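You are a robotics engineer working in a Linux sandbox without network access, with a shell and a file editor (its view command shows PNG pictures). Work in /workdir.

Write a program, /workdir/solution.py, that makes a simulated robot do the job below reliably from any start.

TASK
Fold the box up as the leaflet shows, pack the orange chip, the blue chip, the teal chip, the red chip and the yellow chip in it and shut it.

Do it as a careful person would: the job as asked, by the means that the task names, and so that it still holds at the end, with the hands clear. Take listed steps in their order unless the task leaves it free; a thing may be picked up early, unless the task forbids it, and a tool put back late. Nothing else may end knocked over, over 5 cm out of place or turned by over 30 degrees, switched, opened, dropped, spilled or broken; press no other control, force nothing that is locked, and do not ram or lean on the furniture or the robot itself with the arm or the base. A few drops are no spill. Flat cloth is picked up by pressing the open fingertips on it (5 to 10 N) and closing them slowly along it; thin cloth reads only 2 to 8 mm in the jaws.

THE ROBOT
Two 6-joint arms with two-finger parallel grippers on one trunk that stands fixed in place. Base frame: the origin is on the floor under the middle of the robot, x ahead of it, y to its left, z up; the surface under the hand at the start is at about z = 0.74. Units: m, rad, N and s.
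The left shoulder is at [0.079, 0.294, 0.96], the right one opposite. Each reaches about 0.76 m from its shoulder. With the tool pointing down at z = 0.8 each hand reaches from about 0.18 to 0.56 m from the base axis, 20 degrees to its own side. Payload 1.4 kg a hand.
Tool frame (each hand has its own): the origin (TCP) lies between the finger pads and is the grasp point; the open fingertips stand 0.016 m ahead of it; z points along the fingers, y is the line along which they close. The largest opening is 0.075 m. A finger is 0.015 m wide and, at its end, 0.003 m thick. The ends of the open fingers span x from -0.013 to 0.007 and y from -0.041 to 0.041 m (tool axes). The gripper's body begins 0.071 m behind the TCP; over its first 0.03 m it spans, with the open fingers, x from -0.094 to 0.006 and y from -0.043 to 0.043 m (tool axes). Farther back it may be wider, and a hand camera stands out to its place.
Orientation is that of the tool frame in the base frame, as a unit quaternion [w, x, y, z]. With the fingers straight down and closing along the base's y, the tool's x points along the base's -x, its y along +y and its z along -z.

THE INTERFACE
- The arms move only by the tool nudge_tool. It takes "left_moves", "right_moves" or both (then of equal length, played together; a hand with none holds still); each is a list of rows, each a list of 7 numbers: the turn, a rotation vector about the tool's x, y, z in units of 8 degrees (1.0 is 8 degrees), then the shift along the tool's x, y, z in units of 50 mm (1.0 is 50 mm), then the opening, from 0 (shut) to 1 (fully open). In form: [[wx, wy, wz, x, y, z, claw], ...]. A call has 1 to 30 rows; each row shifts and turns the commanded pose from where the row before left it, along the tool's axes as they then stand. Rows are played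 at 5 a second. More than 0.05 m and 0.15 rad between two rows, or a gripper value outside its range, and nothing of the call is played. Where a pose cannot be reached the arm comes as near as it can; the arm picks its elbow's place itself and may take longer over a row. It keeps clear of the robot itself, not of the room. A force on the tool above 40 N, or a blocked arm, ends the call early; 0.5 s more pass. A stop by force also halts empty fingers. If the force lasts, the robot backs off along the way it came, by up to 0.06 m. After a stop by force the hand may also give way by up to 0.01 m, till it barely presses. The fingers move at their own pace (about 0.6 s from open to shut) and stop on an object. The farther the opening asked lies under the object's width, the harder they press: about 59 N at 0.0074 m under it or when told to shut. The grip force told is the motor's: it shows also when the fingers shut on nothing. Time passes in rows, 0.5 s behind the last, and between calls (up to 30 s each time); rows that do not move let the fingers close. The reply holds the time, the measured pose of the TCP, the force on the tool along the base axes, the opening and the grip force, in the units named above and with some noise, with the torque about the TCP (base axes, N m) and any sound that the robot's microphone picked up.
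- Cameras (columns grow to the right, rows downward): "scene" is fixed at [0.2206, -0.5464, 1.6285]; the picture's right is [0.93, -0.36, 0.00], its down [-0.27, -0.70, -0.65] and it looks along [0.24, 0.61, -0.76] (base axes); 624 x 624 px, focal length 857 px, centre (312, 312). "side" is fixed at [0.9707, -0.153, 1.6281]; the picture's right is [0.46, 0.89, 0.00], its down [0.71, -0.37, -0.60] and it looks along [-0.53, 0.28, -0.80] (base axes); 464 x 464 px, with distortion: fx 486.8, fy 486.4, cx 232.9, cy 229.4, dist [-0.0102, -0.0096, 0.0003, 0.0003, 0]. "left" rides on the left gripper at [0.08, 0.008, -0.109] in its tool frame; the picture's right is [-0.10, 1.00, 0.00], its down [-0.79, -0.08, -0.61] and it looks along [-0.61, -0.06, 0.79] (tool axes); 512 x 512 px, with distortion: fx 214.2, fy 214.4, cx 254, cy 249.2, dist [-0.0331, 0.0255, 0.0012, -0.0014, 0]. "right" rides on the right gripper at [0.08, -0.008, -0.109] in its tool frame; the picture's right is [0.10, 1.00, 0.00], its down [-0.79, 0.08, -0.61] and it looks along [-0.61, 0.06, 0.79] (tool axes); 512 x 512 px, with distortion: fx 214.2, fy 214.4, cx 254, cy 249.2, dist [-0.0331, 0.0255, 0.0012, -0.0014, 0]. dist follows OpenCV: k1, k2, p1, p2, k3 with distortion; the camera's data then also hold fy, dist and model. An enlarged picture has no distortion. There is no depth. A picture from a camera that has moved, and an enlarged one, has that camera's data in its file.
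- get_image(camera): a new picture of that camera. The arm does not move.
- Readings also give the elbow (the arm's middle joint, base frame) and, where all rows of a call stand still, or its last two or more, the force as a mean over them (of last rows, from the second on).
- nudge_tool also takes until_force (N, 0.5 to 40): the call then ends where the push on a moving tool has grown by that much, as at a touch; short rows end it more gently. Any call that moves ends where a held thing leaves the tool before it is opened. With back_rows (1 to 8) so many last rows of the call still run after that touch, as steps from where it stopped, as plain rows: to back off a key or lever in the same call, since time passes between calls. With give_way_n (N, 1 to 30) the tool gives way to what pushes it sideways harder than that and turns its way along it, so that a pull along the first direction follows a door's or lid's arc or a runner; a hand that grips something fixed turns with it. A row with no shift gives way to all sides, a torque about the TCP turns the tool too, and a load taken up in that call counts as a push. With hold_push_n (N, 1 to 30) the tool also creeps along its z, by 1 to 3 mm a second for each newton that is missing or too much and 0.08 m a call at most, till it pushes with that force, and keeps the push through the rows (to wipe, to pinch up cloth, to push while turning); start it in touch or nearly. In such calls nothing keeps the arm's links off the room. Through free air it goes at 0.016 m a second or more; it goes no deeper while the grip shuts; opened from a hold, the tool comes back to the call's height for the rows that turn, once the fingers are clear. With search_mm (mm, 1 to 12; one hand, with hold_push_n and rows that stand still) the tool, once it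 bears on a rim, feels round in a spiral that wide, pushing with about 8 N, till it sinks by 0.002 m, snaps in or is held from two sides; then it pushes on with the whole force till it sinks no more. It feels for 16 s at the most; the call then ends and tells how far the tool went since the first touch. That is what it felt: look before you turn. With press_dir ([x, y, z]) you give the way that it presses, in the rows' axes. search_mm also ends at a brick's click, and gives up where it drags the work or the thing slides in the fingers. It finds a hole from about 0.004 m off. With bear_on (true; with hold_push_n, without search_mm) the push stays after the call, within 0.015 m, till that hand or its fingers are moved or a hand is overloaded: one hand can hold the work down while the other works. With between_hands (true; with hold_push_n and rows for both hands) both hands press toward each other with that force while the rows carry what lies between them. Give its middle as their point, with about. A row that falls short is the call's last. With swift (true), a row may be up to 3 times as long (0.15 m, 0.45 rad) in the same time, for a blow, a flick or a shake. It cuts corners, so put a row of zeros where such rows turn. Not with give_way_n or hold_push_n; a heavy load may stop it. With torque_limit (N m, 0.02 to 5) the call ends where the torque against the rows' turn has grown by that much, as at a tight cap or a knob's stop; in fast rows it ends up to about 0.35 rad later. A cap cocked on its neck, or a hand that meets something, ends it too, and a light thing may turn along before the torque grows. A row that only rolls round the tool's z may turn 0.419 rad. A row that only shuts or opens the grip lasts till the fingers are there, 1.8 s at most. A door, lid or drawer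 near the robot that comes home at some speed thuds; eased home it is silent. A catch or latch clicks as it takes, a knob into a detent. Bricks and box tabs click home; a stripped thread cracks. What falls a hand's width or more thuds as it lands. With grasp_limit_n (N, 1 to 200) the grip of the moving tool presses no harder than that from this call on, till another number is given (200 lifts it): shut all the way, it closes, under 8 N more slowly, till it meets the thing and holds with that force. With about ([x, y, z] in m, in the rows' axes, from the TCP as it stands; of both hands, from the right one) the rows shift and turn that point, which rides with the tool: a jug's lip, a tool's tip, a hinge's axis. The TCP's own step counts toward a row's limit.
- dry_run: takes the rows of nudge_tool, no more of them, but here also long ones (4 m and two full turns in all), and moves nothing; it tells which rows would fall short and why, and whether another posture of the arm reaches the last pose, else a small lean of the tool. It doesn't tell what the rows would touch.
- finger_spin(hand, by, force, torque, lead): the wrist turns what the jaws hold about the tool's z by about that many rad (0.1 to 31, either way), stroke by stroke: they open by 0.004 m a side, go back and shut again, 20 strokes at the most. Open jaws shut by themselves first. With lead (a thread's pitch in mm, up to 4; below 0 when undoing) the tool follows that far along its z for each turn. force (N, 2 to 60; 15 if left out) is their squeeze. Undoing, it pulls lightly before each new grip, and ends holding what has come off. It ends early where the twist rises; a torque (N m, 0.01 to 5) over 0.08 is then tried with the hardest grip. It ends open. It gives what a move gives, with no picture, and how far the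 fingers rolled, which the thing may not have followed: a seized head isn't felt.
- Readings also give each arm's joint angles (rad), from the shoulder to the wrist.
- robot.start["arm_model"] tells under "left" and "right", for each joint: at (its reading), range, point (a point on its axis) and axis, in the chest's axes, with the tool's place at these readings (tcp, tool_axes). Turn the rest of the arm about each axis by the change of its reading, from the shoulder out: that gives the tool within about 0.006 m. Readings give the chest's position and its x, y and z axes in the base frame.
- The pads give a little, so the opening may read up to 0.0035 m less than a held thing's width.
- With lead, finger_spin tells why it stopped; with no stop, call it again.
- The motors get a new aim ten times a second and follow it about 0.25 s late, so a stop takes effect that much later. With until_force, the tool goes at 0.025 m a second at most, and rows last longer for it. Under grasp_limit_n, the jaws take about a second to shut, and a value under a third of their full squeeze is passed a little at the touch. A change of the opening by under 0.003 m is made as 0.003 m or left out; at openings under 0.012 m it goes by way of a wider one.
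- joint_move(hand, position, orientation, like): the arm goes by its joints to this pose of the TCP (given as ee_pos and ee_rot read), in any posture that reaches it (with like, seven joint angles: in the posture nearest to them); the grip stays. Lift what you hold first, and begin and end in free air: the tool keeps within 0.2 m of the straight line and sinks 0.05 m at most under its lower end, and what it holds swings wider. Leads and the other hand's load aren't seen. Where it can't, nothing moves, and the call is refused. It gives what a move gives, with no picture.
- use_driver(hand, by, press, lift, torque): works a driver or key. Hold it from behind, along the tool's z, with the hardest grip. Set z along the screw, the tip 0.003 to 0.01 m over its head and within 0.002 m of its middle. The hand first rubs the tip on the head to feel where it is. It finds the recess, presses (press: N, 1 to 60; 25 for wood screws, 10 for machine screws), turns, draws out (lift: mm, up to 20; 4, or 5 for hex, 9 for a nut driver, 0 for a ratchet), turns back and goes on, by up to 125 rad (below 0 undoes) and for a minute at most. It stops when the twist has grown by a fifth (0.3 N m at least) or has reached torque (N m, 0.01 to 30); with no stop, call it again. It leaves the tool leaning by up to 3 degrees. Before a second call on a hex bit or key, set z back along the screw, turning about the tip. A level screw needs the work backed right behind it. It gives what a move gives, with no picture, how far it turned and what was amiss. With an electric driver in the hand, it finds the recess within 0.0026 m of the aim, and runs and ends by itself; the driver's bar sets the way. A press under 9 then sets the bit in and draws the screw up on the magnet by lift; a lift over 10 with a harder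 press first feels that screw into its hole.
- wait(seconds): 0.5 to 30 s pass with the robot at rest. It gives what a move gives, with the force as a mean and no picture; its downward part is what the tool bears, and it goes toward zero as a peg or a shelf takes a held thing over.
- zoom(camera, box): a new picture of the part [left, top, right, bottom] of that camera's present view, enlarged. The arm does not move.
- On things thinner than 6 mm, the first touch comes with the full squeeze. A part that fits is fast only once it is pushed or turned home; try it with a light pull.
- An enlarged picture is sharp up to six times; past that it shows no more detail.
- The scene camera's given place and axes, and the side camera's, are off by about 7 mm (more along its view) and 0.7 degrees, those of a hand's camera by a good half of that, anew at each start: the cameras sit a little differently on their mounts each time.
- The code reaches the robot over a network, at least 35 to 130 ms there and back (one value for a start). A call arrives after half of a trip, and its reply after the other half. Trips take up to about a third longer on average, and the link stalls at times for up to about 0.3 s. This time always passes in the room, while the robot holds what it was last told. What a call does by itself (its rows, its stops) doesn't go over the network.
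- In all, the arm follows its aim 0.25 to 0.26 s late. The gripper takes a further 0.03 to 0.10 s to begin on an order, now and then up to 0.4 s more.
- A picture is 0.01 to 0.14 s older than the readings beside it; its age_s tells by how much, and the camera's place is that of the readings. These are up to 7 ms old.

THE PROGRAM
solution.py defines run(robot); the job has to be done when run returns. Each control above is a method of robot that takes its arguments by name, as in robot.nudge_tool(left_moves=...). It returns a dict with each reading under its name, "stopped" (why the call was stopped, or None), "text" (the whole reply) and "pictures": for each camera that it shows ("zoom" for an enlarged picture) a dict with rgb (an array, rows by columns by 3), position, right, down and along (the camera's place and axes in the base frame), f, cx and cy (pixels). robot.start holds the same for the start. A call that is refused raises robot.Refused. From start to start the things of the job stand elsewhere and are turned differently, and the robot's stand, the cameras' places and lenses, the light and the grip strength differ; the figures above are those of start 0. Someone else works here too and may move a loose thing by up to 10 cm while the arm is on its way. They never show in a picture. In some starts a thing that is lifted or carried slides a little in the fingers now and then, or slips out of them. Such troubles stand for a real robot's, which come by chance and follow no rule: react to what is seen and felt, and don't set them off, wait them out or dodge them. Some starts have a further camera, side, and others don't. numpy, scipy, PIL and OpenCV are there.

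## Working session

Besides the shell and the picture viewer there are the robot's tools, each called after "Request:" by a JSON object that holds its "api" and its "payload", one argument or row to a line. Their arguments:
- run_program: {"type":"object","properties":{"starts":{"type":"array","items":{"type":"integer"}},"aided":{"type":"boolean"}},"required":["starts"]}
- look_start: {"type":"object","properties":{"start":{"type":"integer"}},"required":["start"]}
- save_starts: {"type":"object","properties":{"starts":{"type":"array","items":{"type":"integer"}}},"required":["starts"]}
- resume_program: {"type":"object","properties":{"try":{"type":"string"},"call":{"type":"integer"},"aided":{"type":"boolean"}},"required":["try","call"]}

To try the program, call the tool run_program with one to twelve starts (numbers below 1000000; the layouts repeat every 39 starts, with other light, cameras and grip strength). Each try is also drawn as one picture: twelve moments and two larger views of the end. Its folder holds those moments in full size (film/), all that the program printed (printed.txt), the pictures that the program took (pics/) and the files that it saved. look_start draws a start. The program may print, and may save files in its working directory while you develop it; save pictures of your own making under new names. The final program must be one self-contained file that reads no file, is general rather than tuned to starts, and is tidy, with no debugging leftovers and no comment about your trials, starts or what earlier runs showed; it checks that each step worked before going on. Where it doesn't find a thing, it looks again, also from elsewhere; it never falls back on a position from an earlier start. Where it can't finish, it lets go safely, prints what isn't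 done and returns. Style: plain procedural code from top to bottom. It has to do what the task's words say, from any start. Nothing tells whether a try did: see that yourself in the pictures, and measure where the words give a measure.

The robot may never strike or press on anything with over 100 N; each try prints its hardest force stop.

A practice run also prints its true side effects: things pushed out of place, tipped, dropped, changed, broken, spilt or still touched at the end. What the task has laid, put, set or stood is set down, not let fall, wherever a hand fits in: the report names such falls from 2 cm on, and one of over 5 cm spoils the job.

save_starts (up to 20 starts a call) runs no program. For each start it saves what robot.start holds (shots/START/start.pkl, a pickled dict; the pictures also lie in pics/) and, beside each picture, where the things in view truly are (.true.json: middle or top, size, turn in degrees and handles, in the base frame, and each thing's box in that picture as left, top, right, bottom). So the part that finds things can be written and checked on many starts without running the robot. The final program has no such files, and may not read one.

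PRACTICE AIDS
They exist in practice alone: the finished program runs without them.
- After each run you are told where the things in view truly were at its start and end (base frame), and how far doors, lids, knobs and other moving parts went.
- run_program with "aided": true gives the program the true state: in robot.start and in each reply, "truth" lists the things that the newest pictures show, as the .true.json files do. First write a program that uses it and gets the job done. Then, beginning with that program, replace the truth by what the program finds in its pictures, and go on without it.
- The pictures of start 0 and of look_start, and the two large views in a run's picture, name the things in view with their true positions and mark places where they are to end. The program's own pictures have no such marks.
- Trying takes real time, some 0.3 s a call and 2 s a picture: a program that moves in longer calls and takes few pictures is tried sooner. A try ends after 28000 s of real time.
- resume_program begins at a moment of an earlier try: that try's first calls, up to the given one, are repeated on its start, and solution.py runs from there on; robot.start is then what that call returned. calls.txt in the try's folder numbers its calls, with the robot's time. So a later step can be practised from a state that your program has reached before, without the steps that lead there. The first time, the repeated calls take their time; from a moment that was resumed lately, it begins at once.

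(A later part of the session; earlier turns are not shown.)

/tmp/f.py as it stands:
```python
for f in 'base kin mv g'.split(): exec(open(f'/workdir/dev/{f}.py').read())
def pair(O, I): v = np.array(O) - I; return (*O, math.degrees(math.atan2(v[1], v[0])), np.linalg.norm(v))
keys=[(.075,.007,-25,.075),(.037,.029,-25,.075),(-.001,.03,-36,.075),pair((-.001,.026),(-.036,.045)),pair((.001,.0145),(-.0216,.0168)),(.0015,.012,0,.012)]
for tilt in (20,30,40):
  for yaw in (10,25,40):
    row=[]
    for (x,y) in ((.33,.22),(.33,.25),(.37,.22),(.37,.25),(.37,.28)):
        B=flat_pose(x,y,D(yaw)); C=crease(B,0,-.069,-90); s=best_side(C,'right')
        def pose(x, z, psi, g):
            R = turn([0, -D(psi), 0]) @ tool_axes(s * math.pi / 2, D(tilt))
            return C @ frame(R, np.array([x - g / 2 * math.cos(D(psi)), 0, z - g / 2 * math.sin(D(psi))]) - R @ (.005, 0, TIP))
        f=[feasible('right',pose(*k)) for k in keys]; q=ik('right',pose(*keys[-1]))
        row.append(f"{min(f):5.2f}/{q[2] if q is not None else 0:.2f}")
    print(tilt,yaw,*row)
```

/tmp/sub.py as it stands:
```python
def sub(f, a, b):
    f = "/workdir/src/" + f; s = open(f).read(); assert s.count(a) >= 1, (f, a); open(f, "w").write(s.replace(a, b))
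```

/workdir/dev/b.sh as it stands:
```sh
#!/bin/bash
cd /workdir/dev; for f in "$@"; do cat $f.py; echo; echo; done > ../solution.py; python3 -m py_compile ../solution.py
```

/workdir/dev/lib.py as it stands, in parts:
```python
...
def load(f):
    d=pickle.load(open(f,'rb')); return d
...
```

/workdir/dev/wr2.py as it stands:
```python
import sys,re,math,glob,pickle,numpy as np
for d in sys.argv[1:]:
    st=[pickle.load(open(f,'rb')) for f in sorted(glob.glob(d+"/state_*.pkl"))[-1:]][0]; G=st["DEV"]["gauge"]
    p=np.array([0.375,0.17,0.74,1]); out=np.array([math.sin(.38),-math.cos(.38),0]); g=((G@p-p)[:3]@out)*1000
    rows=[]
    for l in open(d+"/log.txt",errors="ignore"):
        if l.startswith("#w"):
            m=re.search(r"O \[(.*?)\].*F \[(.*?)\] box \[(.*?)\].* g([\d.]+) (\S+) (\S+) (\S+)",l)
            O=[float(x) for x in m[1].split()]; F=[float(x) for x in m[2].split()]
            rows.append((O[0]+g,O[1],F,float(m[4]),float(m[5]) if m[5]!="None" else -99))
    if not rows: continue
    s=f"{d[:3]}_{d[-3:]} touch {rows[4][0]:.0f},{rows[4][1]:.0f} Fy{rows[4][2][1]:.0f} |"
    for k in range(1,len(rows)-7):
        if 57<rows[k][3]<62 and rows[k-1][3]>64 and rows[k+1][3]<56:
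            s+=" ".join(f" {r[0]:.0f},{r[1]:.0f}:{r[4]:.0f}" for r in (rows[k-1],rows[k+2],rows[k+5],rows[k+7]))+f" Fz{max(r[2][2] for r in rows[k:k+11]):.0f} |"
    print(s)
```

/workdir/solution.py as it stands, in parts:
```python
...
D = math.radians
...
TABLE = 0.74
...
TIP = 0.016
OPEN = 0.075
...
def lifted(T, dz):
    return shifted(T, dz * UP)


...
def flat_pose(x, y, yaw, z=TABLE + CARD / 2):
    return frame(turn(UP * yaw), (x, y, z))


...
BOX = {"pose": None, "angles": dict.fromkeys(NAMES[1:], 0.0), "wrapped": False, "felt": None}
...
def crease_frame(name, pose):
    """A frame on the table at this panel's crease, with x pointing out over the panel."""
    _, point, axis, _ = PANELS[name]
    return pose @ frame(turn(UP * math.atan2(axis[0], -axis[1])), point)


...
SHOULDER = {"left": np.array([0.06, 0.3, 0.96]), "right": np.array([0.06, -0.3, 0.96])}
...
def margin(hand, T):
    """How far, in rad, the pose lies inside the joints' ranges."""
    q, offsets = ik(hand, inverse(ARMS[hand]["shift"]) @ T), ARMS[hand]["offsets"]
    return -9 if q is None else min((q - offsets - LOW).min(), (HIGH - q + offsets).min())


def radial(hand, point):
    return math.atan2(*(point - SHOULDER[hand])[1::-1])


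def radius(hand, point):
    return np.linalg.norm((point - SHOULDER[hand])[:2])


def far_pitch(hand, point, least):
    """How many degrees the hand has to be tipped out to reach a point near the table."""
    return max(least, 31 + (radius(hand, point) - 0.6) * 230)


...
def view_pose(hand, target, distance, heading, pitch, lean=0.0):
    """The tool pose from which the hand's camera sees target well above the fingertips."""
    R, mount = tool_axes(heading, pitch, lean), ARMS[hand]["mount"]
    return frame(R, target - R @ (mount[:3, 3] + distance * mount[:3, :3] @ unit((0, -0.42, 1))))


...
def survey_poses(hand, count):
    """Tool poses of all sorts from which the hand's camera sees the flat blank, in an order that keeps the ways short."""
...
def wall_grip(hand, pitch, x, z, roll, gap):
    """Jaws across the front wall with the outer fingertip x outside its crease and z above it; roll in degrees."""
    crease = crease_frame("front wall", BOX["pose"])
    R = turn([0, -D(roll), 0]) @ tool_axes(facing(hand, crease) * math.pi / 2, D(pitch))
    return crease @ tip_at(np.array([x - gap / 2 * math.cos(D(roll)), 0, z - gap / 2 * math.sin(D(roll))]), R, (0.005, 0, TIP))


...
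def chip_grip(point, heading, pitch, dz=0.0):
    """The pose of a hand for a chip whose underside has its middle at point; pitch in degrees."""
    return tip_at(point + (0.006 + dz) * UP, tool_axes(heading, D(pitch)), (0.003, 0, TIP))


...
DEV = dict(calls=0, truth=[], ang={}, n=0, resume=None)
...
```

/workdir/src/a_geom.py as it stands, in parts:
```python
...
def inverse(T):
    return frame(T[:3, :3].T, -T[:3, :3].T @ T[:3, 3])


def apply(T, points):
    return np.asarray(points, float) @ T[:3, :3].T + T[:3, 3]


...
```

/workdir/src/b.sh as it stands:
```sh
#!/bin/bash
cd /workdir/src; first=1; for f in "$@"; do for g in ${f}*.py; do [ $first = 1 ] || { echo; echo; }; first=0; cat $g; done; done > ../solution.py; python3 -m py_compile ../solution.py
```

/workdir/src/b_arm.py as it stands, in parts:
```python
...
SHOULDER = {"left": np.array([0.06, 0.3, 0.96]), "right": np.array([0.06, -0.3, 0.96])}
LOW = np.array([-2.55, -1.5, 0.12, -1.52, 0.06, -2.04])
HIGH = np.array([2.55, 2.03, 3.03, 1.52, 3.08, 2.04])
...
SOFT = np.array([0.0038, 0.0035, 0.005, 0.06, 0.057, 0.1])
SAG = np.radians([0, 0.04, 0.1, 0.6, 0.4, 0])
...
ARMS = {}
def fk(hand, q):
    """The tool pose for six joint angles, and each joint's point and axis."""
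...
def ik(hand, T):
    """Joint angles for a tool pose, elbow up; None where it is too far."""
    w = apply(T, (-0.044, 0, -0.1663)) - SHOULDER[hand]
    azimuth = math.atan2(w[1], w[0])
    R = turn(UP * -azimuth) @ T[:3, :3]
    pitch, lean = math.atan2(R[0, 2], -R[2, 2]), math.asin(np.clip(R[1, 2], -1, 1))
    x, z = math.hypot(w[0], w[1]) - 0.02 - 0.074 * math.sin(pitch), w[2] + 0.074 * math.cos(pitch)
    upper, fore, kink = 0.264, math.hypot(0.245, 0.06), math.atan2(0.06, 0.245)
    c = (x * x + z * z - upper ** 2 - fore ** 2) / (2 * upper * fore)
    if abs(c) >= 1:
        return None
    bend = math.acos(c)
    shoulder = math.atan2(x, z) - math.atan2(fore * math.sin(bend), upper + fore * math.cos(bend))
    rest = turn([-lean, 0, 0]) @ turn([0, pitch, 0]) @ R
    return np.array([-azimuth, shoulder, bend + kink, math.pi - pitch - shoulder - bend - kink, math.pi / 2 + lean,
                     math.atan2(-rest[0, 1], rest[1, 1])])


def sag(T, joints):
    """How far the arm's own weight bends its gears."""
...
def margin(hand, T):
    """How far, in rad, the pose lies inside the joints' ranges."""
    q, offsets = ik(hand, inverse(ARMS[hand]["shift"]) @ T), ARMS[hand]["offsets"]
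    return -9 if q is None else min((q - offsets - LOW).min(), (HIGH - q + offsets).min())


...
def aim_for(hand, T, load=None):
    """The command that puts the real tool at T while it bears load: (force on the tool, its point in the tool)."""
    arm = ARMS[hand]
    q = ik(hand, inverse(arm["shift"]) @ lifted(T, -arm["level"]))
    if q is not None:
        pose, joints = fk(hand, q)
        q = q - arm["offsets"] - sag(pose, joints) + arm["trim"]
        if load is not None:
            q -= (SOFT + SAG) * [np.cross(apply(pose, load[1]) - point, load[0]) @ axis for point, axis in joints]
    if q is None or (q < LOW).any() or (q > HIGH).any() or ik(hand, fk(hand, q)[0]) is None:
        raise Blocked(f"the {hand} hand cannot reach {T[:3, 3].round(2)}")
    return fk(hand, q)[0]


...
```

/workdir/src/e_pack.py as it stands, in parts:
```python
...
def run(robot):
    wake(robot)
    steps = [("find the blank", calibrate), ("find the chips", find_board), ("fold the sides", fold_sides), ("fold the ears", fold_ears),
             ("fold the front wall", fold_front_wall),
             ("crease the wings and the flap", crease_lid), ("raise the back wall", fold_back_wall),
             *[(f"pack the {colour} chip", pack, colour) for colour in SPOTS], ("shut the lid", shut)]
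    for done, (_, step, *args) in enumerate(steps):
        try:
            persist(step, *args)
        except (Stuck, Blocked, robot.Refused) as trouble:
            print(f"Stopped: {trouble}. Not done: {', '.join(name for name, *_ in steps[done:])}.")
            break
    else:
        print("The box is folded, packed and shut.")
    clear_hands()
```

```bash
cd /workdir/runs; cat 130_start314/log.txt | cut -c1-200; tail -8 130_start314/calls.txt | cut -c1-400; ls 130_start314 130_start314/pics | tail -30; ../dev/wr2.py 130_*
```

```text
== calibrate @0 t=0 lv 0 0
   ERR TypeError("unsupported operand type(s) for -: 'NoneType' and 'float'") [('calibrate', 922), ('sight_blank', 904), ('take_view', 1791), ('take_view', 456)]
53 67.1 s nudge_tool
54 67.2 s zoom
55 67.5 s dry_run
56 69.7 s nudge_tool
57 69.7 s zoom
58 71.0 s dry_run
59 73.9 s nudge_tool
60 74.0 s zoom
020_zoom.json
020_zoom.png
023_zoom.json
023_zoom.png
027_zoom.json
027_zoom.png
030_zoom.json
030_zoom.png
034_zoom.json
034_zoom.png
037_zoom.json
037_zoom.png
041_zoom.json
041_zoom.png
046_zoom.json
046_zoom.png
049_zoom.json
049_zoom.png
053_zoom.json
053_zoom.png
056_zoom.json
056_zoom.png
060_zoom.json
060_zoom.png
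063_zoom.json
063_zoom.png
067_zoom.json
067_zoom.png
070_zoom.json
070_zoom.pngbash: ../dev/wr2.py: Permission denied
```

```bash
cd /workdir/runs; python3 ../dev/wr2.py $(ls -d 130_* | grep -v 314); ls 130_start314/views; cat > /tmp/t.py <<'EOF'
import pickle,glob,json,numpy as np
src=open('/workdir/solution.py').read().split('# ---------------------------------------------------------------- dev hooks')[0]
exec(src)
for f in sorted(glob.glob('/workdir/runs/130_start314/views/*.pkl')):
    d=pickle.load(open(f,'rb')); v=d['view']
    print(f[-8:], v['hand'], d['kind'], v['joints'].round(2), d['before']['pose'][:2,3].round(3) if d['before']['pose'] is not None else None)
for f in sorted(glob.glob('/workdir/runs/130_start314/pics/*.json'))[-2:]:
    j=json.load(open(f)); print(f, {k:j[k] for k in j if k in('position','along','right','down')})
EOF
python3 /tmp/t.py
```

```text
130_287 touch 45,1 Fy2 | 11,26:67  5,31:81  5,26:83  6,29:79 Fz12 |
130_294 touch 44,-1 Fy2 | 10,24:68  4,32:84  5,29:81  5,29:80 Fz8 |
130_296 touch 43,2 Fy11 | 8,29:72  3,32:82  2,21:83  4,28:80 Fz7 |
130_313 touch 44,1 Fy5 | 11,26:66  4,29:80  5,27:81  6,30:77 Fz13 |
130_315 touch 44,-0 Fy1 | 7,25:76  -1,38:90  3,28:83  3,29:83 Fz10 |
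130_316 touch 44,1 Fy2 | 12,26:63  7,30:74  5,30:77  7,32:71 Fz15 |
130_323 touch 46,2 Fy3 | 13,26:64  8,30:76  4,30:79  6,29:78 Fz3 |
130_324 touch 46,0 Fy1 | 13,24:62  7,29:76  6,28:79  9,29:75 Fz14 |
130_334 touch 48,0 Fy1 | 12,26:71  9,30:79  7,30:78  8,29:78 Fz12 |
130_339 touch 47,-1 Fy-0 | 13,26:70  5,34:85  6,27:82  7,28:81 Fz10 |
130_344 touch 45,-1 Fy3 | 10,26:71  3,31:86  3,26:86  4,28:82 Fz10 |
0004.pkl
0008.pkl
0011.pkl
0014.pkl
0017.pkl
0020.pkl
0023.pkl
0026.pkl
0029.pkl
0032.pkl
0035.pkl
0039.pkl
0042.pkl
0045.pkl
0048.pkl
0051.pkl
0054.pkl
0057.pkl
0004.pkl left find_blank [0.21 0.07 1.58 1.31 1.57 0.  ] None
0008.pkl left cal [-0.58  0.31  1.83  1.13  0.92 -1.42] [0.29 0.24]
0011.pkl left cal [ 0.4   0.3   1.94  0.95  1.61 -0.65] [0.299 0.24 ]
0014.pkl left cal [ 0.15 -0.18  2.29  0.64  1.62 -0.57] [0.291 0.239]
0017.pkl left cal [ 0.74  0.4   1.88  0.96  2.2  -0.22] [0.291 0.239]
0020.pkl left cal [-0.35  0.03  2.36  0.5   0.96 -0.14] [0.29  0.239]
0023.pkl left cal [0.03 0.17 2.13 0.72 1.36 0.49] [0.29  0.239]
0026.pkl left cal [ 0.29 -0.03  2.28  0.45  1.71  0.55] [0.29  0.239]
0029.pkl left cal [-0.6   0.14  1.92  1.25  1.27  0.59] [0.29  0.239]
0032.pkl left cal [0.04 0.04 1.95 0.97 1.58 0.75] [0.29  0.239]
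0035.pkl left cal [0.75 0.43 1.85 1.06 2.34 0.85] [0.29  0.239]
0039.pkl right cal [-1.04  0.48  1.76  0.22  1.28 -1.23] [0.29  0.239]
0042.pkl right cal [-1.11  0.49  1.77  0.28  1.24 -1.15] [0.29  0.239]
0045.pkl right cal [-0.86  0.57  1.74  0.13  1.59 -1.12] [0.29  0.239]
0048.pkl right cal [-0.84  1.07  0.69  1.04  1.61 -1.  ] [0.29  0.239]
0051.pkl right cal [-0.73  0.73  1.17  0.99  1.9  -0.65] [0.296 0.243]
0054.pkl right cal [-0.68  0.89  1.03  0.9   1.98 -0.59] [0.298 0.243]
0057.pkl right cal [-0.52  0.68  1.46  0.68  2.24  0.06] [0.298 0.243]
/workdir/runs/130_start314/pics/067_zoom.json {'position': [0.3528, -0.1072, 0.9283], 'right': [-0.6916, 0.4974, 0.5237], 'down': [0.6155, 0.0265, 0.7877], 'along': [0.3779, 0.8671, -0.3245]}
/workdir/runs/130_start314/pics/070_zoom.json {'position': [0.363, 0.0051, 0.895], 'right': [-0.836, 0.0799, 0.543], 'down': [0.5325, 0.3574, 0.7672], 'along': [-0.1328, 0.9306, -0.3413]}
```

```bash
cd /workdir/src; cat > /tmp/e3.py <<'EOF'
exec(open('/tmp/sub.py').read())
sub("b_arm.py", "LOW = np.array([-2.55, -1.5, 0.12,", "# The joints' ranges; the elbow is kept a little short of straight.\nLOW = np.array([-2.55, -1.5, 0.4,")
sub("b_arm.py", '''"""Joint angles for a tool pose, elbow up; None where it is too far."""''', '''"""Joint angles for a tool pose, elbow up; where it is too far, the elbow is straight."""''')
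sub("b_arm.py", '''    c = (x * x + z * z - upper ** 2 - fore ** 2) / (2 * upper * fore)
    if abs(c) >= 1:
        return None
    bend = math.acos(c)
''', '''    bend = math.acos(np.clip((x * x + z * z - upper ** 2 - fore ** 2) / (2 * upper * fore), -1, 1))
''')
sub("b_arm.py", '''    q, offsets = ik(hand, inverse(ARMS[hand]["shift"]) @ T), ARMS[hand]["offsets"]
    return -9 if q is None else min((q - offsets - LOW).min(), (HIGH - q + offsets).min())
''', '''    q = ik(hand, inverse(ARMS[hand]["shift"]) @ T) - ARMS[hand]["offsets"]
    return min((q - LOW).min(), (HIGH - q).min())
''')
sub("b_arm.py", '''    if q is not None:
        pose, joints = fk(hand, q)
        q = q - arm["offsets"] - sag(pose, joints) + arm["trim"]
        if load is not None:
            q -= (SOFT + SAG) * [np.cross(apply(pose, load[1]) - point, load[0]) @ axis for point, axis in joints]
    if q is None or (q < LOW).any() or (q > HIGH).any() or ik(hand, fk(hand, q)[0]) is None:
''', '''    pose, joints = fk(hand, q)
    q = q - arm["offsets"] - sag(pose, joints) + arm["trim"]
    if load is not None:
        q -= (SOFT + SAG) * [np.cross(apply(pose, load[1]) - point, load[0]) @ axis for point, axis in joints]
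    if (q < LOW).any() or (q > HIGH).any():
''')
sub("e_pack.py", "except (Stuck, Blocked, robot.Refused) as trouble:", "except Exception as trouble:")
EOF
python3 /tmp/e3.py; grep -n "is None\|is not None" *.py | grep -v "^z_\|^x" | cut -c1-140; cd ../runs; for r in 130_*; do echo "## $r $(grep -c '^L ' $r/log.txt)"; grep -E "BLOCKED|ERR|felt-seen" $r/log.txt | cut -c1-150; done
```

```text
a_geom.py:147:        frames[name] = pose if parent is None else frames[parent] @ hinge(point, axis, D(angles.get(name, 0)))
b_arm.py:99:    if load is not None:
b_arm.py:132:    gaps = np.broadcast_to(arm["gap"] if gap is None else gap, len(poses))
b_arm.py:134:    arm["unsure"] |= load is not None
c_see_box.py:66:    if eye is None:
c_see_box.py:147:        return name is not None and (name in creases or hangs(PANELS[name][0]))
c_to_look.py:141:            if chip is None:
d_fold.py:350:    if BOX["felt"] is not None and stands_at(BOX["felt"], 0.008, 3):
e_pack.py:112:        if chip is not None and in_box(chip[:3, 3], 0.015):
## 130_start287 56
   felt-seen [-0.3  1.7] -0.1 true-seen [-0.7  0.3]
## 130_start294 60
   BLOCKED roll_up row 3 (left):  40 N  [1150, 1897]
   BLOCKED roll_up row 4 (left):  40 N  [1150, 1897]
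   felt-seen [-1.1  1.2] -0.4 true-seen [-0.9  1.3]
   BLOCKED roll_up row 8 (left):  40 N  [1178, 1897]
## 130_start296 59
   felt-seen [-0.1  1.5] 0.1 true-seen [-1.7  0.4]
   BLOCKED roll_up row 4 (left):  40 N  [1150, 1897]
   BLOCKED roll_up row 3 (left):  40 N  [1150, 1897]
   BLOCKED roll_up row 4 (left):  40 N  [1150, 1897]
   BLOCKED put_chip row 4 (left): the held thing left the tool; the commanded pose is now  [1502, 1897]
   BLOCKED put_chip the fingers missed the chip [1501]
## 130_start313 63
   BLOCKED slide row 14 (left):  40 N  [1026, 1897]
   felt-seen [-0.6  0.2] 0.1 true-seen [-1.7 -1.7]
   BLOCKED put_chip the fingers missed the chip [1501]
   BLOCKED put_chip row 4 (right): the held thing left the tool; the commanded pose is now [1502, 1897]
## 130_start314 0
   ERR TypeError("unsupported operand type(s) for -: 'NoneType' and 'float'") [('calibrate', 922), ('sight_blank', 904), ('take_view', 1791), ('take_v
## 130_start315 62
   BLOCKED slide row 9 (left):  40 N  [1026, 1897]
   felt-seen [-1.6  3.2] -0.1 true-seen [-0.6 -0.2]
   BLOCKED put_chip the fingers missed the chip [1501]
## 130_start316 56
   felt-seen [-0.6 -2.8] -0.8 true-seen [-2.  -2.5]
## 130_start323 65
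   BLOCKED slide row 9 (left):  40 N  [1026, 1897]
   BLOCKED roll_up row 2 (left):  45 N  [1182, 1125]
   felt-seen [ 0.3 -1.6] -0.1 true-seen [-0.5 -0. ]
## 130_start324 53
   felt-seen [-0.8 -1.5] -0.3 true-seen [-1.5 -1.2]
   BLOCKED put_chip row 6 (right): the held thing left the tool; the commanded pose is now [1504, 1897]
## 130_start334 59
   felt-seen [-2.5 -1.7] -0.2 true-seen [-2.6  0.1]
   BLOCKED roll_up row 3 (left):  40 N  [1150, 1897]
## 130_start339 58
   BLOCKED roll_up row 4 (left):  40 N  [1150, 1897]
   felt-seen [-1.3 -1.6] -0.3 true-seen [-1.5  1. ]
## 130_start344 61
   BLOCKED slide row 12 (left):  40 N  [1026, 1897]
   BLOCKED roll_up row 4 (left):  40 N  [1150, 1897]
   felt-seen [1.1 0.7] -0.3 true-seen [-0.2 -2.4]
```

```bash
cd /workdir/src; ./b.sh a_ b_ c_ d_ e_; cat > /tmp/t.py <<'EOF'
import pickle,glob,json,numpy as np
exec(open('/workdir/solution.py').read())
for h in SHOULDER: ARMS[h]=dict(shift=np.eye(4),offsets=np.zeros(6))
for r in (0.55,0.6,0.63,0.66,0.69,0.72):
    p=SHOULDER["right"]*(1,1,0)+(r,0,TABLE+0.003); row=[]
    for least in (8,20,36):
      for head in (0,0.4,0.8):
        pitch=far_pitch("right",p,least); T=chip_grip(p,head,pitch)
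        row.append("%.2f"%min(ik("right",lifted(T,dz))[2] for dz in (0,0.06)))
    print(r,round(pitch),row)
# front wall poses in the saved runs
for d in sorted(glob.glob('/workdir/runs/1[23][0789]_*')):
    fs=sorted(glob.glob(d+'/state_*.pkl'))
    lo=9
    for f in fs:
        s=pickle.load(open(f,'rb'))
        if s['name']=='fold_front_wall':
            BOX.update(s['BOX']); last=s
    if not fs or BOX['pose'] is None: continue
    pitch=far_pitch("right", apply(crease_frame("front wall", BOX["pose"]), (-0.03, 0, 0)), 30)
    qs=[ik("right",wall_grip("right",pitch,*k))[2] for k in ((0.062,0,-25,OPEN),(0.007,0.029,-57,0.066),(0.004,0.016,0,0.022),(0.003,0.009,-12,0.01),(0.003,0.012,0,0.009))]
    print(d[-3:],round(pitch),"%.2f"%min(qs),end=" | ")
EOF
python3 /tmp/t.py
```

```text
0.55 36 ['0.74', '0.69', '0.47', '0.77', '0.72', '0.52', '1.44', '1.38', '1.16']
0.6 36 ['0.79', '0.67', '0.24', '0.79', '0.67', '0.24', '1.05', '0.95', '0.51']
0.63 38 ['0.80', '0.64', '0.24', '0.80', '0.64', '0.24', '0.80', '0.64', '0.24']
0.66 45 ['0.79', '0.58', '0.24', '0.79', '0.58', '0.24', '0.79', '0.58', '0.24']
0.69 52 ['0.74', '0.44', '0.24', '0.74', '0.44', '0.24', '0.74', '0.44', '0.24']
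0.72 59 ['0.62', '0.24', '0.24', '0.62', '0.24', '0.24', '0.62', '0.24', '0.24']
202 30 0.94 | 213 30 0.93 | 234 30 0.95 | 253 30 0.91 | 254 30 0.96 | 258 30 0.95 | 259 30 1.00 | 260 30 0.95 | 262 30 0.96 | 263 30 0.93 | 264 30 0.92 | 267 30 0.93 | 280 30 0.93 | 287 30 0.96 | 291 30 0.98 | 293 30 0.99 | 294 30 0.99 | 296 51 0.75 | 302 30 0.97 | 304 30 0.97 | 307 30 0.98 | 309 30 0.99 | 310 30 0.94 | 311 30 0.87 | 287 30 0.96 | 294 30 1.03 | 296 50 0.75 | 313 30 0.95 | 314 30 0.95 | 315 30 0.97 | 316 30 0.94 | 323 30 1.04 | 324 30 1.01 | 334 30 0.99 | 339 30 1.02 | 344 30 0.94 | 
```

```bash
cd /workdir/src; cat > /tmp/t.py <<'EOF'
import pickle,glob,json,numpy as np
exec(open('/workdir/solution.py').read())
s=pickle.load(open(sorted(glob.glob('/workdir/runs/130_start296/state_*.pkl'))[-1],'rb')); ARMS.update(s['ARMS'])
def has(hand,target,reach,turned,height):
    n=0
    for far, share in ((1, 1), (1, 0.7), (1, 0.4), (1, 0), (0.65, 1), (0.65, 0)):
        for extra in (0, 10, -10, 20, -20, 30):
            out, swing = D(np.clip((radius(hand, target) - 0.38) * 110, -17, 28) + extra), turned * share
            poses = [view_pose(hand, target, d, radial(hand, target) + swing, D(12) + out * math.cos(swing), -out * math.sin(swing)) for d in np.arange(0.05 + 1.6 * reach * far, 0.7, 0.02)]
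            T = next((T for T in poses if T[2, 3] > TABLE + TIP + height), poses[-1])
            if margin(hand, T) > 0.1 and T[0, 3] > 0.24 and T[1, 3] * np.sign(SHOULDER[hand][1]) > -0.2: return n
            n+=1
for low in (0.25,0.4):
    LOW[2]=low
    print(low,[[has("right",np.array([x,y,TABLE]),r,t,h) for r,t,h in ((0.19,0,0.11),(0.19,0.6,0.11),(0.19,0,0.17),(0.19,-0.6,0.17),(0.13,0,0.11))] for x,y in ((0.38,0.2),(0.39,0.28),(0.36,0.33),(0.36,0.38),(0.67,-0.28),(0.6,0.05))])
    out=[]
    for x,y,a in ((0.5,0.35,-95),(0.55,0.36,40),(0.55,0.36,0),(0.28,0.36,-90),(0.28,0.08,-57)):
        BOX["pose"]=flat_pose(x,y,D(a)); out.append([len(survey_poses(h,c)) for h,c in (("left",10),("right",14))])
    print(out)
EOF
python3 /tmp/t.py
```

```text
0.25 [[0, 0, 0, 0, 0], [0, 0, 0, 0, 0], [0, 0, 0, 0, 1], [3, 1, 1, 19, 3], [0, 0, 0, 0, 0], [0, 0, 0, 0, 0]]
[[10, 14], [10, 11], [10, 12], [10, 14], [10, 14]]
0.4 [[0, 0, 0, 0, 0], [0, 0, 0, 0, 0], [0, 0, 0, 0, 1], [3, 1, 1, 19, 3], [0, 0, 0, 0, 0], [0, 0, 0, 0, 0]]
[[10, 14], [10, 9], [10, 12], [10, 14], [10, 14]]
```

```bash
cd /workdir/src; ./b.sh a_ b_ c_ d_ e_; python3 ../dev/lint.py | grep -v "unused local" | cut -c1-200 | head -20; awk 'length>150' ../solution.py | wc -l; grep -c "DEV\|truth\|pickle" ../solution.py; wc -l ../solution.py; cp ../solution.py ../old/final_131.py
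```

```text
unused {'run'}
lines 1756 longest 146
['    g = np.log(cv2.GaussianBlur(view["rgb"].astype(np.float32), (0, 0), 0.8) + 10)', '        return rgb, np.log(abs(rgb) + 10) @ np.float32([[0.15, 1.3, 0], [0.15, -1.3, 1], [0.15, 0, -1]]), total[
0
0
1755 ../solution.py
```

Request:
{"api": "run_program", "payload": {
  "starts": [351,353,356,358,360,365,369,372,374,378,383,386]
}}

```text
start 351: the program ran to its end; ended at 1896 s after 979 calls; force stops 1, the hardest at 40 N; side effects: none; picture: runs/131_start351/film.png
truly, at the start (base frame, m): box middle [0.349, 0.309, 0.741], turned 124.0 degrees; orange chip middle [0.522, -0.123, 0.757], turned 93.0 degrees; box inside top [0.348, 0.308, 0.743], turned 124.0 degrees; blue chip middle [0.479, -0.033, 0.757], turned 88.0 degrees; teal chip middle [0.434, -0.122, 0.757], turned 90.0 degrees; red chip middle [0.391, -0.032, 0.757], turned 94.0 degrees; yellow chip middle [0.346, -0.122, 0.757], turned 87.0 degrees; blue work shorts middle [0.349, -0.569, 0.773], its own corners (two of the hem, then the upper outer ends) [[0.303, -0.559, 0.741], [0.312, -0.688, 0.741], [0.417, -0.687, 0.746], [0.442, -0.539, 0.742]], the middle of its top edge [0.369, -0.645, 0.741], 18% lying open; box left back ear middle [0.34, 0.16, 0.741], turned to 0.0 degrees (shut 90.0, open 0.0); box left lid wing middle [0.26, 0.118, 0.741], turned to 0.0 degrees (shut 90.0, open 0.0); box back wall middle [0.273, 0.258, 0.741], turned to -0.0 degrees (shut 90.0, open 0.0); box lid middle [0.201, 0.21, 0.741], turned to -0.0 degrees (shut 90.0, open 0.0); box left side middle [0.416, 0.21, 0.741], turned to 0.0 degrees (shut 90.0, open 0.0); box lid flap middle [0.133, 0.164, 0.741], turned to -0.0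 degrees (shut 90.0, open 0.0); yellow cloth middle [0.511, -0.259, 0.757], its own corners [[0.499, -0.277, 0.754], [0.387, -0.255, 0.749], [0.551, -0.199, 0.741], [0.627, -0.305, 0.741]], 28% lying open; box right lid wing middle [0.138, 0.299, 0.741], turned to 0.0 degrees (shut 90.0, open 0.0)
truly, at the end (base frame, m): box middle [0.367, 0.186, 0.741], turned -25.0 degrees; orange chip middle [0.331, 0.244, 0.751], turned 154.0 degrees; box inside top [0.367, 0.187, 0.743], turned -25.0 degrees; blue chip middle [0.436, 0.196, 0.751], turned 157.0 degrees; teal chip middle [0.382, 0.216, 0.751], turned 156.0 degrees; red chip middle [0.326, 0.176, 0.751], turned 156.0 degrees; yellow chip middle [0.39, 0.146, 0.751], turned 66.0 degrees; yellow cloth middle [0.511, -0.259, 0.757], its own corners [[0.499, -0.277, 0.754], [0.387, -0.255, 0.749], [0.551, -0.199, 0.741], [0.627, -0.305, 0.741]], 28% lying open; box left back ear middle [0.329, 0.276, 0.764], turned to 89.4 degrees (shut 90.0, open 0.0); chip board middle [0.434, -0.077, 0.744], turned 90.0 degrees; blue work shorts middle [0.349, -0.569, 0.773], its own corners (two of the hem, then the upper outer ends) [[0.303, -0.559, 0.741], [0.312, -0.688, 0.741], [0.417, -0.687, 0.746], [0.442, -0.539, 0.742]], the middle of its top edge [0.369, -0.645, 0.741], 18% lying open; box back wall middle [0.396, 0.25, 0.764], turned to 87.3 degrees (shut 90.0, open 0.0); box left lid wing middle [0.284, 0.229, 0.767], turned to 87.9 degrees (shut 90.0, open 0.0); box left side middle [0.279, 0.226, 0.764], turned to 89.6 degrees (shut 90.0, open 0.0); box lid middle [0.369, 0.192, 0.784], turned to 94.7 degrees (shut 90.0, open 0.0); box right back ear middle [0.459, 0.216, 0.764], turned to 89.4 degrees (shut 90.0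, open 0.0)
truly, parts that move: box left back ear turns from 90 (shut) to 0 (open) degrees: 0 at the start, -4.6 to 141.8 on the way, 89.4 at the end; box left lid wing turns from 90 (shut) to 0 (open) degrees: 0 at the start, 0 to 154.4 on the way, 87.9 at the end; box back wall turns from 90 (shut) to 0 (open) degrees: -0 at the start, -0.6 to 90.5 on the way, 87.3 at the end; box lid turns from 90 (shut) to 0 (open) degrees: -0 at the start, -0.3 to 94.7 on the way, 94.7 at the end; box left side turns from 90 (shut) to 0 (open) degrees: 0 at the start, 0 to 136.6 on the way, 89.6 at the end; box lid flap turns from 90 (shut) to 0 (open) degrees: -0 at the start, -0 to 115.5 on the way, 84.9 at the end; box right lid wing turns from 90 (shut) to 0 (open) degrees: 0 at the start, 0 to 150.9 on the way, 89.3 at the end; box front wall turns from 90 (shut) to 0 (open) degrees: -0 at the start, -0.1 to 90.6 on the way, 89.4 at the end
The box is folded, packed and shut.

start 353: the program ran to its end; ended at 1618 s after 863 calls; force stops 2, the hardest at 40 N; side effects: none; picture: runs/131_start353/film.png
truly, at the start (base frame, m): box middle [0.296, 0.239, 0.741], turned -92.0 degrees; orange chip middle [0.248, -0.029, 0.757], turned -84.0 degrees; box inside top [0.297, 0.239, 0.743], turned -92.0 degrees; blue chip middle [0.298, -0.116, 0.757], turned -89.0 degrees; teal chip middle [0.336, -0.024, 0.757], turned -87.0 degrees; red chip middle [0.386, -0.111, 0.757], turned -83.0 degrees; yellow chip middle [0.424, -0.018, 0.757], turned -90.0 degrees; chip board middle [0.339, -0.069, 0.744], turned -87.0 degrees; box back wall middle [0.387, 0.237, 0.741], turned to -0.0 degrees (shut 90.0, open 0.0); box right side middle [0.292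, 0.12, 0.741], turned to 0.0 degrees (shut 90.0, open 0.0); box right back ear middle [0.383, 0.118, 0.741], turned to 0.0 degrees (shut 90.0, open 0.0); box front wall middle [0.204, 0.242, 0.741], turned to -0.0 degrees (shut 90.0, open 0.0); box lid middle [0.474, 0.234, 0.741], turned to 0.0 degrees (shut 90.0, open 0.0); box left side middle [0.299, 0.358, 0.741], turned to 0.0 degrees (shut 90.0, open 0.0); box left back ear middle [0.39, 0.356, 0.741], turned to 0.0 degrees (shut 90.0, open 0.0); box right lid wing middle [0.474, 0.125, 0.741], turned to 0.0 degrees (shut 90.0, open 0.0)
truly, at the end (base frame, m): box middle [0.371, 0.183, 0.741], turned -24.0 degrees; orange chip middle [0.269, 0.031, 0.754], turned -89.0 degrees; box inside top [0.372, 0.184, 0.743], turned -24.0 degrees; blue chip middle [0.3, -0.114, 0.757], turned -87.0 degrees; teal chip middle [0.336, -0.024, 0.757], turned -87.0 degrees; red chip middle [0.386, -0.111, 0.757], turned -83.0 degrees; yellow chip middle [0.424, -0.018, 0.757], turned -90.0 degrees; box left lid wing middle [0.35, 0.358, 0.82], turned to 92.5 degrees (shut 90.0, open 0.0); box lid flap middle [0.457, 0.373, 0.859], turned to 61.6 degrees (shut 90.0, open 0.0); yellow cloth middle [0.461, -0.259, 0.757], its own corners [[0.449, -0.277, 0.754], [0.337, -0.255, 0.749], [0.501, -0.199, 0.741], [0.577, -0.305, 0.741]], 28% lying open; box lid middle [0.436, 0.327, 0.804], turned to -0.2 degrees (shut 90.0, open 0.0); box left back ear middle [0.333, 0.273, 0.764], turned to 88.4 degrees (shut 90.0, open 0.0); chip board middle [0.339, -0.068, 0.744], turned -87.0 degrees; box right lid wing middle [0.517, 0.283, 0.82], turned to 90.0 degrees (shut 90.0, open 0.0); blue work shorts middle [0.299, -0.569, 0.773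], its own corners (two of the hem, then the upper outer ends) [[0.253, -0.559, 0.741], [0.262, -0.688, 0.741], [0.367, -0.687, 0.746], [0.392, -0.539, 0.742]], the middle of its top edge [0.319, -0.645, 0.741], 18% lying open; box back wall middle [0.407, 0.263, 0.755], turned to 35.2 degrees (shut 90.0, open 0.0)
truly, parts that move: box back wall turns from 90 (shut) to 0 (open) degrees: -0 at the start, -0.9 to 78.4 on the way, 35.2 at the end; box right side turns from 90 (shut) to 0 (open) degrees: 0 at the start, 0 to 142.5 on the way, 89 at the end; box right back ear turns from 90 (shut) to 0 (open) degrees: 0 at the start, -18.4 to 139.8 on the way, 83.9 at the end; box front wall turns from 90 (shut) to 0 (open) degrees: -0 at the start, -0.3 to 90.6 on the way, 89.4 at the end; box lid turns from 90 (shut) to 0 (open) degrees: 0 at the start, -0.2 to 0.2 on the way, -0.2 at the end; box left side turns from 90 (shut) to 0 (open) degrees: 0 at the start, 0 to 139.2 on the way, 89 at the end; box left back ear turns from 90 (shut) to 0 (open) degrees: 0 at the start, -10 to 149.5 on the way, 88.4 at the end; box right lid wing turns from 90 (shut) to 0 (open) degrees: 0 at the start, 0 to 153.4 on the way, 90 at the end
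Stopped: the orange chip is out of reach. Not done: pack the orange chip, pack the blue chip, pack the teal chip, pack the red chip, pack the yellow chip, shut the lid.

start 356: the program ran to its end; ended at 1790 s after 948 calls; force stops 0; side effects: none; picture: runs/131_start356/film.png
truly, at the start (base frame, m): box middle [0.452, 0.184, 0.741], turned 2.0 degrees; orange chip middle [0.324, -0.088, 0.757], turned -94.0 degrees; box inside top [0.452, 0.186, 0.743], turned 2.0 degrees; blue chip middle [0.356, -0.183, 0.757], turned -99.0 degrees; teal chip middle [0.412, -0.1, 0.757], turned -97.0 degrees; red chip middle [0.444, -0.195, 0.757], turned -93.0 degrees; yellow chip middle [0.499, -0.111, 0.757], turned -100.0 degrees; box left front ear middle [0.336, 0.087, 0.741], turned to -0.0 degrees (shut 90.0, open 0.0); box left side middle [0.333, 0.181, 0.741], turned to 0.0 degrees (shut 90.0, open 0.0); chip board middle [0.406, -0.144, 0.744], turned -97.0 degrees; box front wall middle [0.455, 0.093, 0.741], turned to -0.0 degrees (shut 90.0, open 0.0); box left back ear middle [0.33, 0.272, 0.741], turned to 0.0 degrees (shut 90.0, open 0.0); box wall top middle [0.455, 0.067, 0.741], turned to -0.0 degrees (shut 90.0, open 0.0); box inner wall middle [0.456, 0.041, 0.741], turned to 0.0 degrees (shut 90.0, open 0.0); box back wall middle [0.449, 0.276, 0.741], turned to -0.0 degrees (shut 90.0, open 0.0); box left lid wing middle [0.338, 0.362, 0.741], turned to 0.0 degrees (shut 90.0, open 0.0)
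truly, at the end (base frame, m): box middle [0.376, 0.186, 0.741], turned -24.0 degrees; orange chip middle [0.336, 0.242, 0.751], turned -117.0 degrees; box inside top [0.377, 0.188, 0.743], turned -24.0 degrees; blue chip middle [0.447, 0.197, 0.751], turned -23.0 degrees; teal chip middle [0.391, 0.222, 0.751], turned -114.0 degrees; red chip middle [0.339, 0.179, 0.751], turned -24.0 degrees; yellow chip middle [0.4, 0.15, 0.751], turned -25.0 degrees; yellow cloth middle [0.511, -0.309, 0.757], its own corners [[0.499, -0.327, 0.754], [0.387, -0.305, 0.749], [0.551, -0.249, 0.741], [0.626, -0.355, 0.741]], 28% lying open; chip board middle [0.406, -0.144, 0.744], turned -97.0 degrees; box left back ear middle [0.339, 0.275, 0.764], turned to 89.6 degrees (shut 90.0, open 0.0); box back wall middle [0.405, 0.25, 0.764], turned to 87.5 degrees (shut 90.0, open 0.0); box left lid wing middle [0.294, 0.229, 0.766], turned to 87.6 degrees (shut 90.0, open 0.0); box left side middle [0.288, 0.226, 0.764], turned to 89.7 degrees (shut 90.0, open 0.0); blue work shorts middle [0.349, -0.619, 0.773], its own corners (two of the hem, then the upper outer ends) [[0.303, -0.609, 0.741], [0.312, -0.738, 0.741], [0.416, -0.737, 0.746], [0.442, -0.589, 0.742]], the middle of its top edge [0.369, -0.695, 0.741], 18% lying open; box lid middle [0.379, 0.192, 0.783], turned to 95.5 degrees (shut 90.0, open 0.0); box right back ear middle [0.468, 0.217, 0.764], turned to 89.4 degrees (shut 90.0, open 0.0)
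truly, parts that move: box left front ear turns from 90 (shut) to 0 (open) degrees: -0 at the start, -3.9 to 140.5 on the way, 89.6 at the end; box left side turns from 90 (shut) to 0 (open) degrees: 0 at the start, 0 to 136.3 on the way, 89.7 at the end; box front wall turns from 90 (shut) to 0 (open) degrees: -0 at the start, -0.3 to 90.6 on the way, 89.4 at the end; box left back ear turns from 90 (shut) to 0 (open) degrees: 0 at the start, -3.9 to 144.3 on the way, 89.6 at the end; box wall top turns from 90 (shut) to 0 (open) degrees: -0 at the start, -0.1 to 128.9 on the way, 86.2 at the end; box inner wall turns from 90 (shut) to 0 (open) degrees: 0 at the start, -1.2 to 109.4 on the way, 92.9 at the end; box back wall turns from 90 (shut) to 0 (open) degrees: -0 at the start, -0.4 to 90.5 on the way, 87.5 at the end; box left lid wing turns from 90 (shut) to 0 (open) degrees: 0 at the start, 0 to 146.4 on the way, 87.6 at the end
The box is folded, packed and shut.

start 358: the program ran to its end; ended at 1740 s after 927 calls; force stops 2, the hardest at 46 N; side effects: none; picture: runs/131_start358/film.png
truly, at the start (base frame, m): box middle [0.503, 0.311, 0.741], turned -114.0 degrees; orange chip middle [0.521, -0.088, 0.757], turned 107.0 degrees; box inside top [0.504, 0.31, 0.743], turned -114.0 degrees; blue chip middle [0.457, -0.011, 0.757], turned 102.0 degrees; teal chip middle [0.435, -0.109, 0.757], turned 104.0 degrees; red chip middle [0.371, -0.031, 0.757], turned 108.0 degrees; yellow chip middle [0.349, -0.129, 0.757], turned 101.0 degrees; chip board middle [0.424, -0.065, 0.744], turned 104.0 degrees; box right front ear middle [0.368, 0.241, 0.741], turned to -0.0 degrees (shut 90.0, open 0.0); box right side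 middle [0.454, 0.202, 0.741], turned to 0.0 degrees (shut 90.0, open 0.0); yellow cloth middle [0.561, -0.259, 0.757], its own corners [[0.549, -0.277, 0.754], [0.437, -0.255, 0.749], [0.601, -0.199, 0.741], [0.676, -0.305, 0.741]], 28% lying open; box inner wall middle [0.372, 0.369, 0.741], turned to 0.0 degrees (shut 90.0, open 0.0); box wall top middle [0.395, 0.359, 0.741], turned to -0.0 degrees (shut 90.0, open 0.0); box front wall middle [0.419, 0.348, 0.741], turned to -0.0 degrees (shut 90.0, open 0.0); box right back ear middle [0.537, 0.165, 0.741], turned to 0.0 degrees (shut 90.0, open 0.0); box back wall middle [0.587, 0.273, 0.741], turned to -0.0 degrees (shut 90.0, open 0.0)
truly, at the end (base frame, m): box middle [0.388, 0.192, 0.741], turned -25.0 degrees; orange chip middle [0.35, 0.248, 0.751], turned 154.0 degrees; box inside top [0.389, 0.193, 0.743], turned -25.0 degrees; blue chip middle [0.459, 0.197, 0.751], turned 157.0 degrees; teal chip middle [0.407, 0.222, 0.751], turned 153.0 degrees; red chip middle [0.351, 0.186, 0.751], turned 155.0 degrees; yellow chip middle [0.35, -0.129, 0.757], turned 101.0 degrees; box left lid wing middle [0.368, 0.368, 0.819], turned to 87.0 degrees (shut 90.0, open 0.0); box lid flap middle [0.477, 0.382, 0.858], turned to 59.9 degrees (shut 90.0, open 0.0); box lid middle [0.455, 0.336, 0.803], turned to -0.3 degrees (shut 90.0, open 0.0); yellow cloth middle [0.566, -0.262, 0.755], its own corners [[0.55, -0.277, 0.753], [0.437, -0.256, 0.748], [0.631, -0.203, 0.741], [0.696, -0.292, 0.741]], 29% lying open; box left back ear middle [0.352, 0.284, 0.764], turned to 83.8 degrees (shut 90.0, open 0.0); chip board middle [0.424, -0.065, 0.744], turned 104.0 degrees; box back wall middle [0.425, 0.271, 0.754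], turned to 34.7 degrees (shut 90.0, open 0.0); box right lid wing middle [0.536, 0.29, 0.819], turned to 87.0 degrees (shut 90.0, open 0.0); blue work shorts middle [0.399, -0.569, 0.773], its own corners (two of the hem, then the upper outer ends) [[0.353, -0.559, 0.741], [0.362, -0.688, 0.741], [0.466, -0.687, 0.746], [0.492, -0.539, 0.742]], the middle of its top edge [0.419, -0.645, 0.741], 18% lying open
truly, parts that move: box right front ear turns from 90 (shut) to 0 (open) degrees: -0 at the start, -9.2 to 138.2 on the way, 89.6 at the end; box right side turns from 90 (shut) to 0 (open) degrees: 0 at the start, 0 to 138.9 on the way, 88.9 at the end; box inner wall turns from 90 (shut) to 0 (open) degrees: 0 at the start, -1.3 to 109.2 on the way, 95.4 at the end; box wall top turns from 90 (shut) to 0 (open) degrees: -0 at the start, -0 to 123.2 on the way, 83.7 at the end; box front wall turns from 90 (shut) to 0 (open) degrees: -0 at the start, -0.1 to 90.6 on the way, 89.4 at the end; box right back ear turns from 90 (shut) to 0 (open) degrees: 0 at the start, -9.2 to 142.2 on the way, 84.3 at the end; box back wall turns from 90 (shut) to 0 (open) degrees: -0 at the start, -0.6 to 77.7 on the way, 34.7 at the end; box left front ear turns from 90 (shut) to 0 (open) degrees: -0 at the start, -5.7 to 137.2 on the way, 89.6 at the end
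Stopped: the yellow chip is not to be seen. Not done: pack the yellow chip, shut the lid.

start 360: the program ran to its end; ended at 1705 s after 921 calls; force stops 0; side effects: none; picture: runs/131_start360/film.png
truly, at the start (base frame, m): box middle [0.41, 0.204, 0.741], turned 15.0 degrees; orange chip middle [0.607, -0.205, 0.757], turned 100.0 degrees; box inside top [0.41, 0.205, 0.743], turned 15.0 degrees; blue chip middle [0.552, -0.122, 0.757], turned 95.0 degrees; teal chip middle [0.52, -0.216, 0.757], turned 97.0 degrees; red chip middle [0.465, -0.133, 0.757], turned 101.0 degrees; yellow chip middle [0.432, -0.228, 0.757], turned 94.0 degrees; box left side middle [0.295, 0.173, 0.741], turned to 0.0 degrees (shut 90.0, open 0.0); box left front ear middle [0.32, 0.082, 0.741], turned to -0.0 degrees (shut 90.0, open 0.0); box front wall middle [0.434, 0.115, 0.741], turned to -0.0 degrees (shut 90.0, open 0.0); box left back ear middle [0.272, 0.261, 0.741], turned to 0.0 degrees (shut 90.0, open 0.0); box wall top middle [0.441, 0.09, 0.741], turned to -0.0 degrees (shut 90.0, open 0.0); box inner wall middle [0.447, 0.065, 0.741], turned to 0.0 degrees (shut 90.0, open 0.0); box back wall middle [0.387, 0.292, 0.741], turned to -0.0 degrees (shut 90.0, open 0.0); box left lid wing middle [0.259, 0.351, 0.741], turned to 0.0 degrees (shut 90.0, open 0.0); box right side middle [0.526, 0.234, 0.741], turned to 0.0 degrees (shut 90.0, open 0.0)
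truly, at the end (base frame, m): box middle [0.376, 0.187, 0.741], turned -23.0 degrees; orange chip middle [0.338, 0.247, 0.751], turned 156.0 degrees; box inside top [0.377, 0.189, 0.743], turned -23.0 degrees; blue chip middle [0.445, 0.199, 0.751], turned 159.0 degrees; teal chip middle [0.391, 0.222, 0.751], turned 156.0 degrees; red chip middle [0.338, 0.184, 0.751], turned 156.0 degrees; yellow chip middle [0.4, 0.155, 0.751], turned 155.0 degrees; yellow cloth middle [0.562, -0.359, 0.757], its own corners [[0.549, -0.377, 0.754], [0.437, -0.355, 0.749], [0.601, -0.299, 0.741], [0.677, -0.405, 0.741]], 28% lying open; chip board middle [0.514, -0.172, 0.744], turned 97.0 degrees; box left back ear middle [0.337, 0.276, 0.764], turned to 89.7 degrees (shut 90.0, open 0.0); box back wall middle [0.404, 0.252, 0.764], turned to 87.6 degrees (shut 90.0, open 0.0); box left lid wing middle [0.293, 0.229, 0.766], turned to 87.6 degrees (shut 90.0, open 0.0); box left side middle [0.288, 0.226, 0.764], turned to 89.7 degrees (shut 90.0, open 0.0); box lid middle [0.379, 0.194, 0.783], turned to 95.3 degrees (shut 90.0, open 0.0); box right back ear middle [0.468, 0.219, 0.764], turned to 89.7 degrees (shut 90.0, open 0.0); box left front ear middle [0.288, 0.154, 0.764], turned to 89.6 degrees (shut 90.0, open 0.0)
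truly, parts that move: box left side turns from 90 (shut) to 0 (open) degrees: 0 at the start, 0 to 139.6 on the way, 89.7 at the end; box left front ear turns from 90 (shut) to 0 (open) degrees: -0 at the start, -10.7 to 139.2 on the way, 89.6 at the end; box front wall turns from 90 (shut) to 0 (open) degrees: -0 at the start, -0.1 to 90.6 on the way, 89.5 at the end; box left back ear turns from 90 (shut) to 0 (open) degrees: 0 at the start, -10.7 to 146 on the way, 89.7 at the end; box wall top turns from 90 (shut) to 0 (open) degrees: -0 at the start, -0 to 118 on the way, 84.9 at the end; box inner wall turns from 90 (shut) to 0 (open) degrees: 0 at the start, -1.4 to 110.1 on the way, 95.5 at the end; box back wall turns from 90 (shut) to 0 (open) degrees: -0 at the start, -0.7 to 90.5 on the way, 87.6 at the end; box left lid wing turns from 90 (shut) to 0 (open) degrees: 0 at the start, 0 to 146.1 on the way, 87.6 at the end
The box is folded, packed and shut.

start 365: the program ran to its end; ended at 1684 s after 895 calls; force stops 0; side effects: none; picture: runs/131_start365/film.png
truly, at the start (base frame, m): box middle [0.336, 0.269, 0.741], turned -76.0 degrees; orange chip middle [0.272, 0.01, 0.757], turned -69.0 degrees; box inside top [0.338, 0.269, 0.743], turned -76.0 degrees; blue chip middle [0.342, -0.062, 0.757], turned -74.0 degrees; teal chip middle [0.356, 0.037, 0.757], turned -72.0 degrees; red chip middle [0.426, -0.035, 0.757], turned -68.0 degrees; yellow chip middle [0.44, 0.064, 0.757], turned -75.0 degrees; blue work shorts middle [0.299, -0.519, 0.773], its own corners (two of the hem, then the upper outer ends) [[0.253, -0.509, 0.741], [0.262, -0.638, 0.741], [0.367, -0.637, 0.746], [0.392, -0.489, 0.742]],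 the middle of its top edge [0.319, -0.595, 0.741], 18% lying open; box left side middle [0.308, 0.384, 0.741], turned to 0.0 degrees (shut 90.0, open 0.0); box left back ear middle [0.396, 0.406, 0.741], turned to 0.0 degrees (shut 90.0, open 0.0); box back wall middle [0.425, 0.291, 0.741], turned to -0.0 degrees (shut 90.0, open 0.0); box left front ear middle [0.216, 0.362, 0.741], turned to -0.0 degrees (shut 90.0, open 0.0); box front wall middle [0.247, 0.247, 0.741], turned to -0.0 degrees (shut 90.0, open 0.0); box left lid wing middle [0.486, 0.418, 0.741], turned to 0.0 degrees (shut 90.0, open 0.0); box lid middle [0.509, 0.312, 0.741], turned to 0.0 degrees (shut 90.0, open 0.0); box wall top middle [0.222, 0.24, 0.741], turned to -0.0 degrees (shut 90.0, open 0.0)
truly, at the end (base frame, m): box middle [0.388, 0.223, 0.741], turned -17.0 degrees; orange chip middle [0.344, 0.27, 0.751], turned 73.0 degrees; box inside top [0.389, 0.224, 0.743], turned -17.0 degrees; blue chip middle [0.457, 0.235, 0.751], turned 74.0 degrees; teal chip middle [0.4, 0.251, 0.751], turned 72.0 degrees; red chip middle [0.351, 0.204, 0.751], turned 71.0 degrees; yellow chip middle [0.414, 0.187, 0.751], turned -17.0 degrees; yellow cloth middle [0.461, -0.209, 0.757], its own corners [[0.449, -0.227, 0.754], [0.337, -0.205, 0.749], [0.501, -0.149, 0.741], [0.577, -0.255, 0.741]], 28% lying open; box left back ear middle [0.339, 0.306, 0.764], turned to 89.4 degrees (shut 90.0, open 0.0); blue work shorts middle [0.299, -0.519, 0.773], its own corners (two of the hem, then the upper outer ends) [[0.253, -0.509, 0.741], [0.262, -0.638, 0.741], [0.367, -0.637, 0.746], [0.392, -0.489, 0.742]], the middle of its top edge [0.319, -0.595, 0.741], 18% lying open; box back wall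 middle [0.409, 0.29, 0.764], turned to 87.3 degrees (shut 90.0, open 0.0); box left lid wing middle [0.301, 0.254, 0.767], turned to 89.9 degrees (shut 90.0, open 0.0); box left side middle [0.296, 0.251, 0.764], turned to 89.7 degrees (shut 90.0, open 0.0); box lid middle [0.39, 0.229, 0.784], turned to 94.8 degrees (shut 90.0, open 0.0); box right back ear middle [0.475, 0.265, 0.764], turned to 89.4 degrees (shut 90.0, open 0.0); chip board middle [0.37, -0.006, 0.744], turned -72.0 degrees
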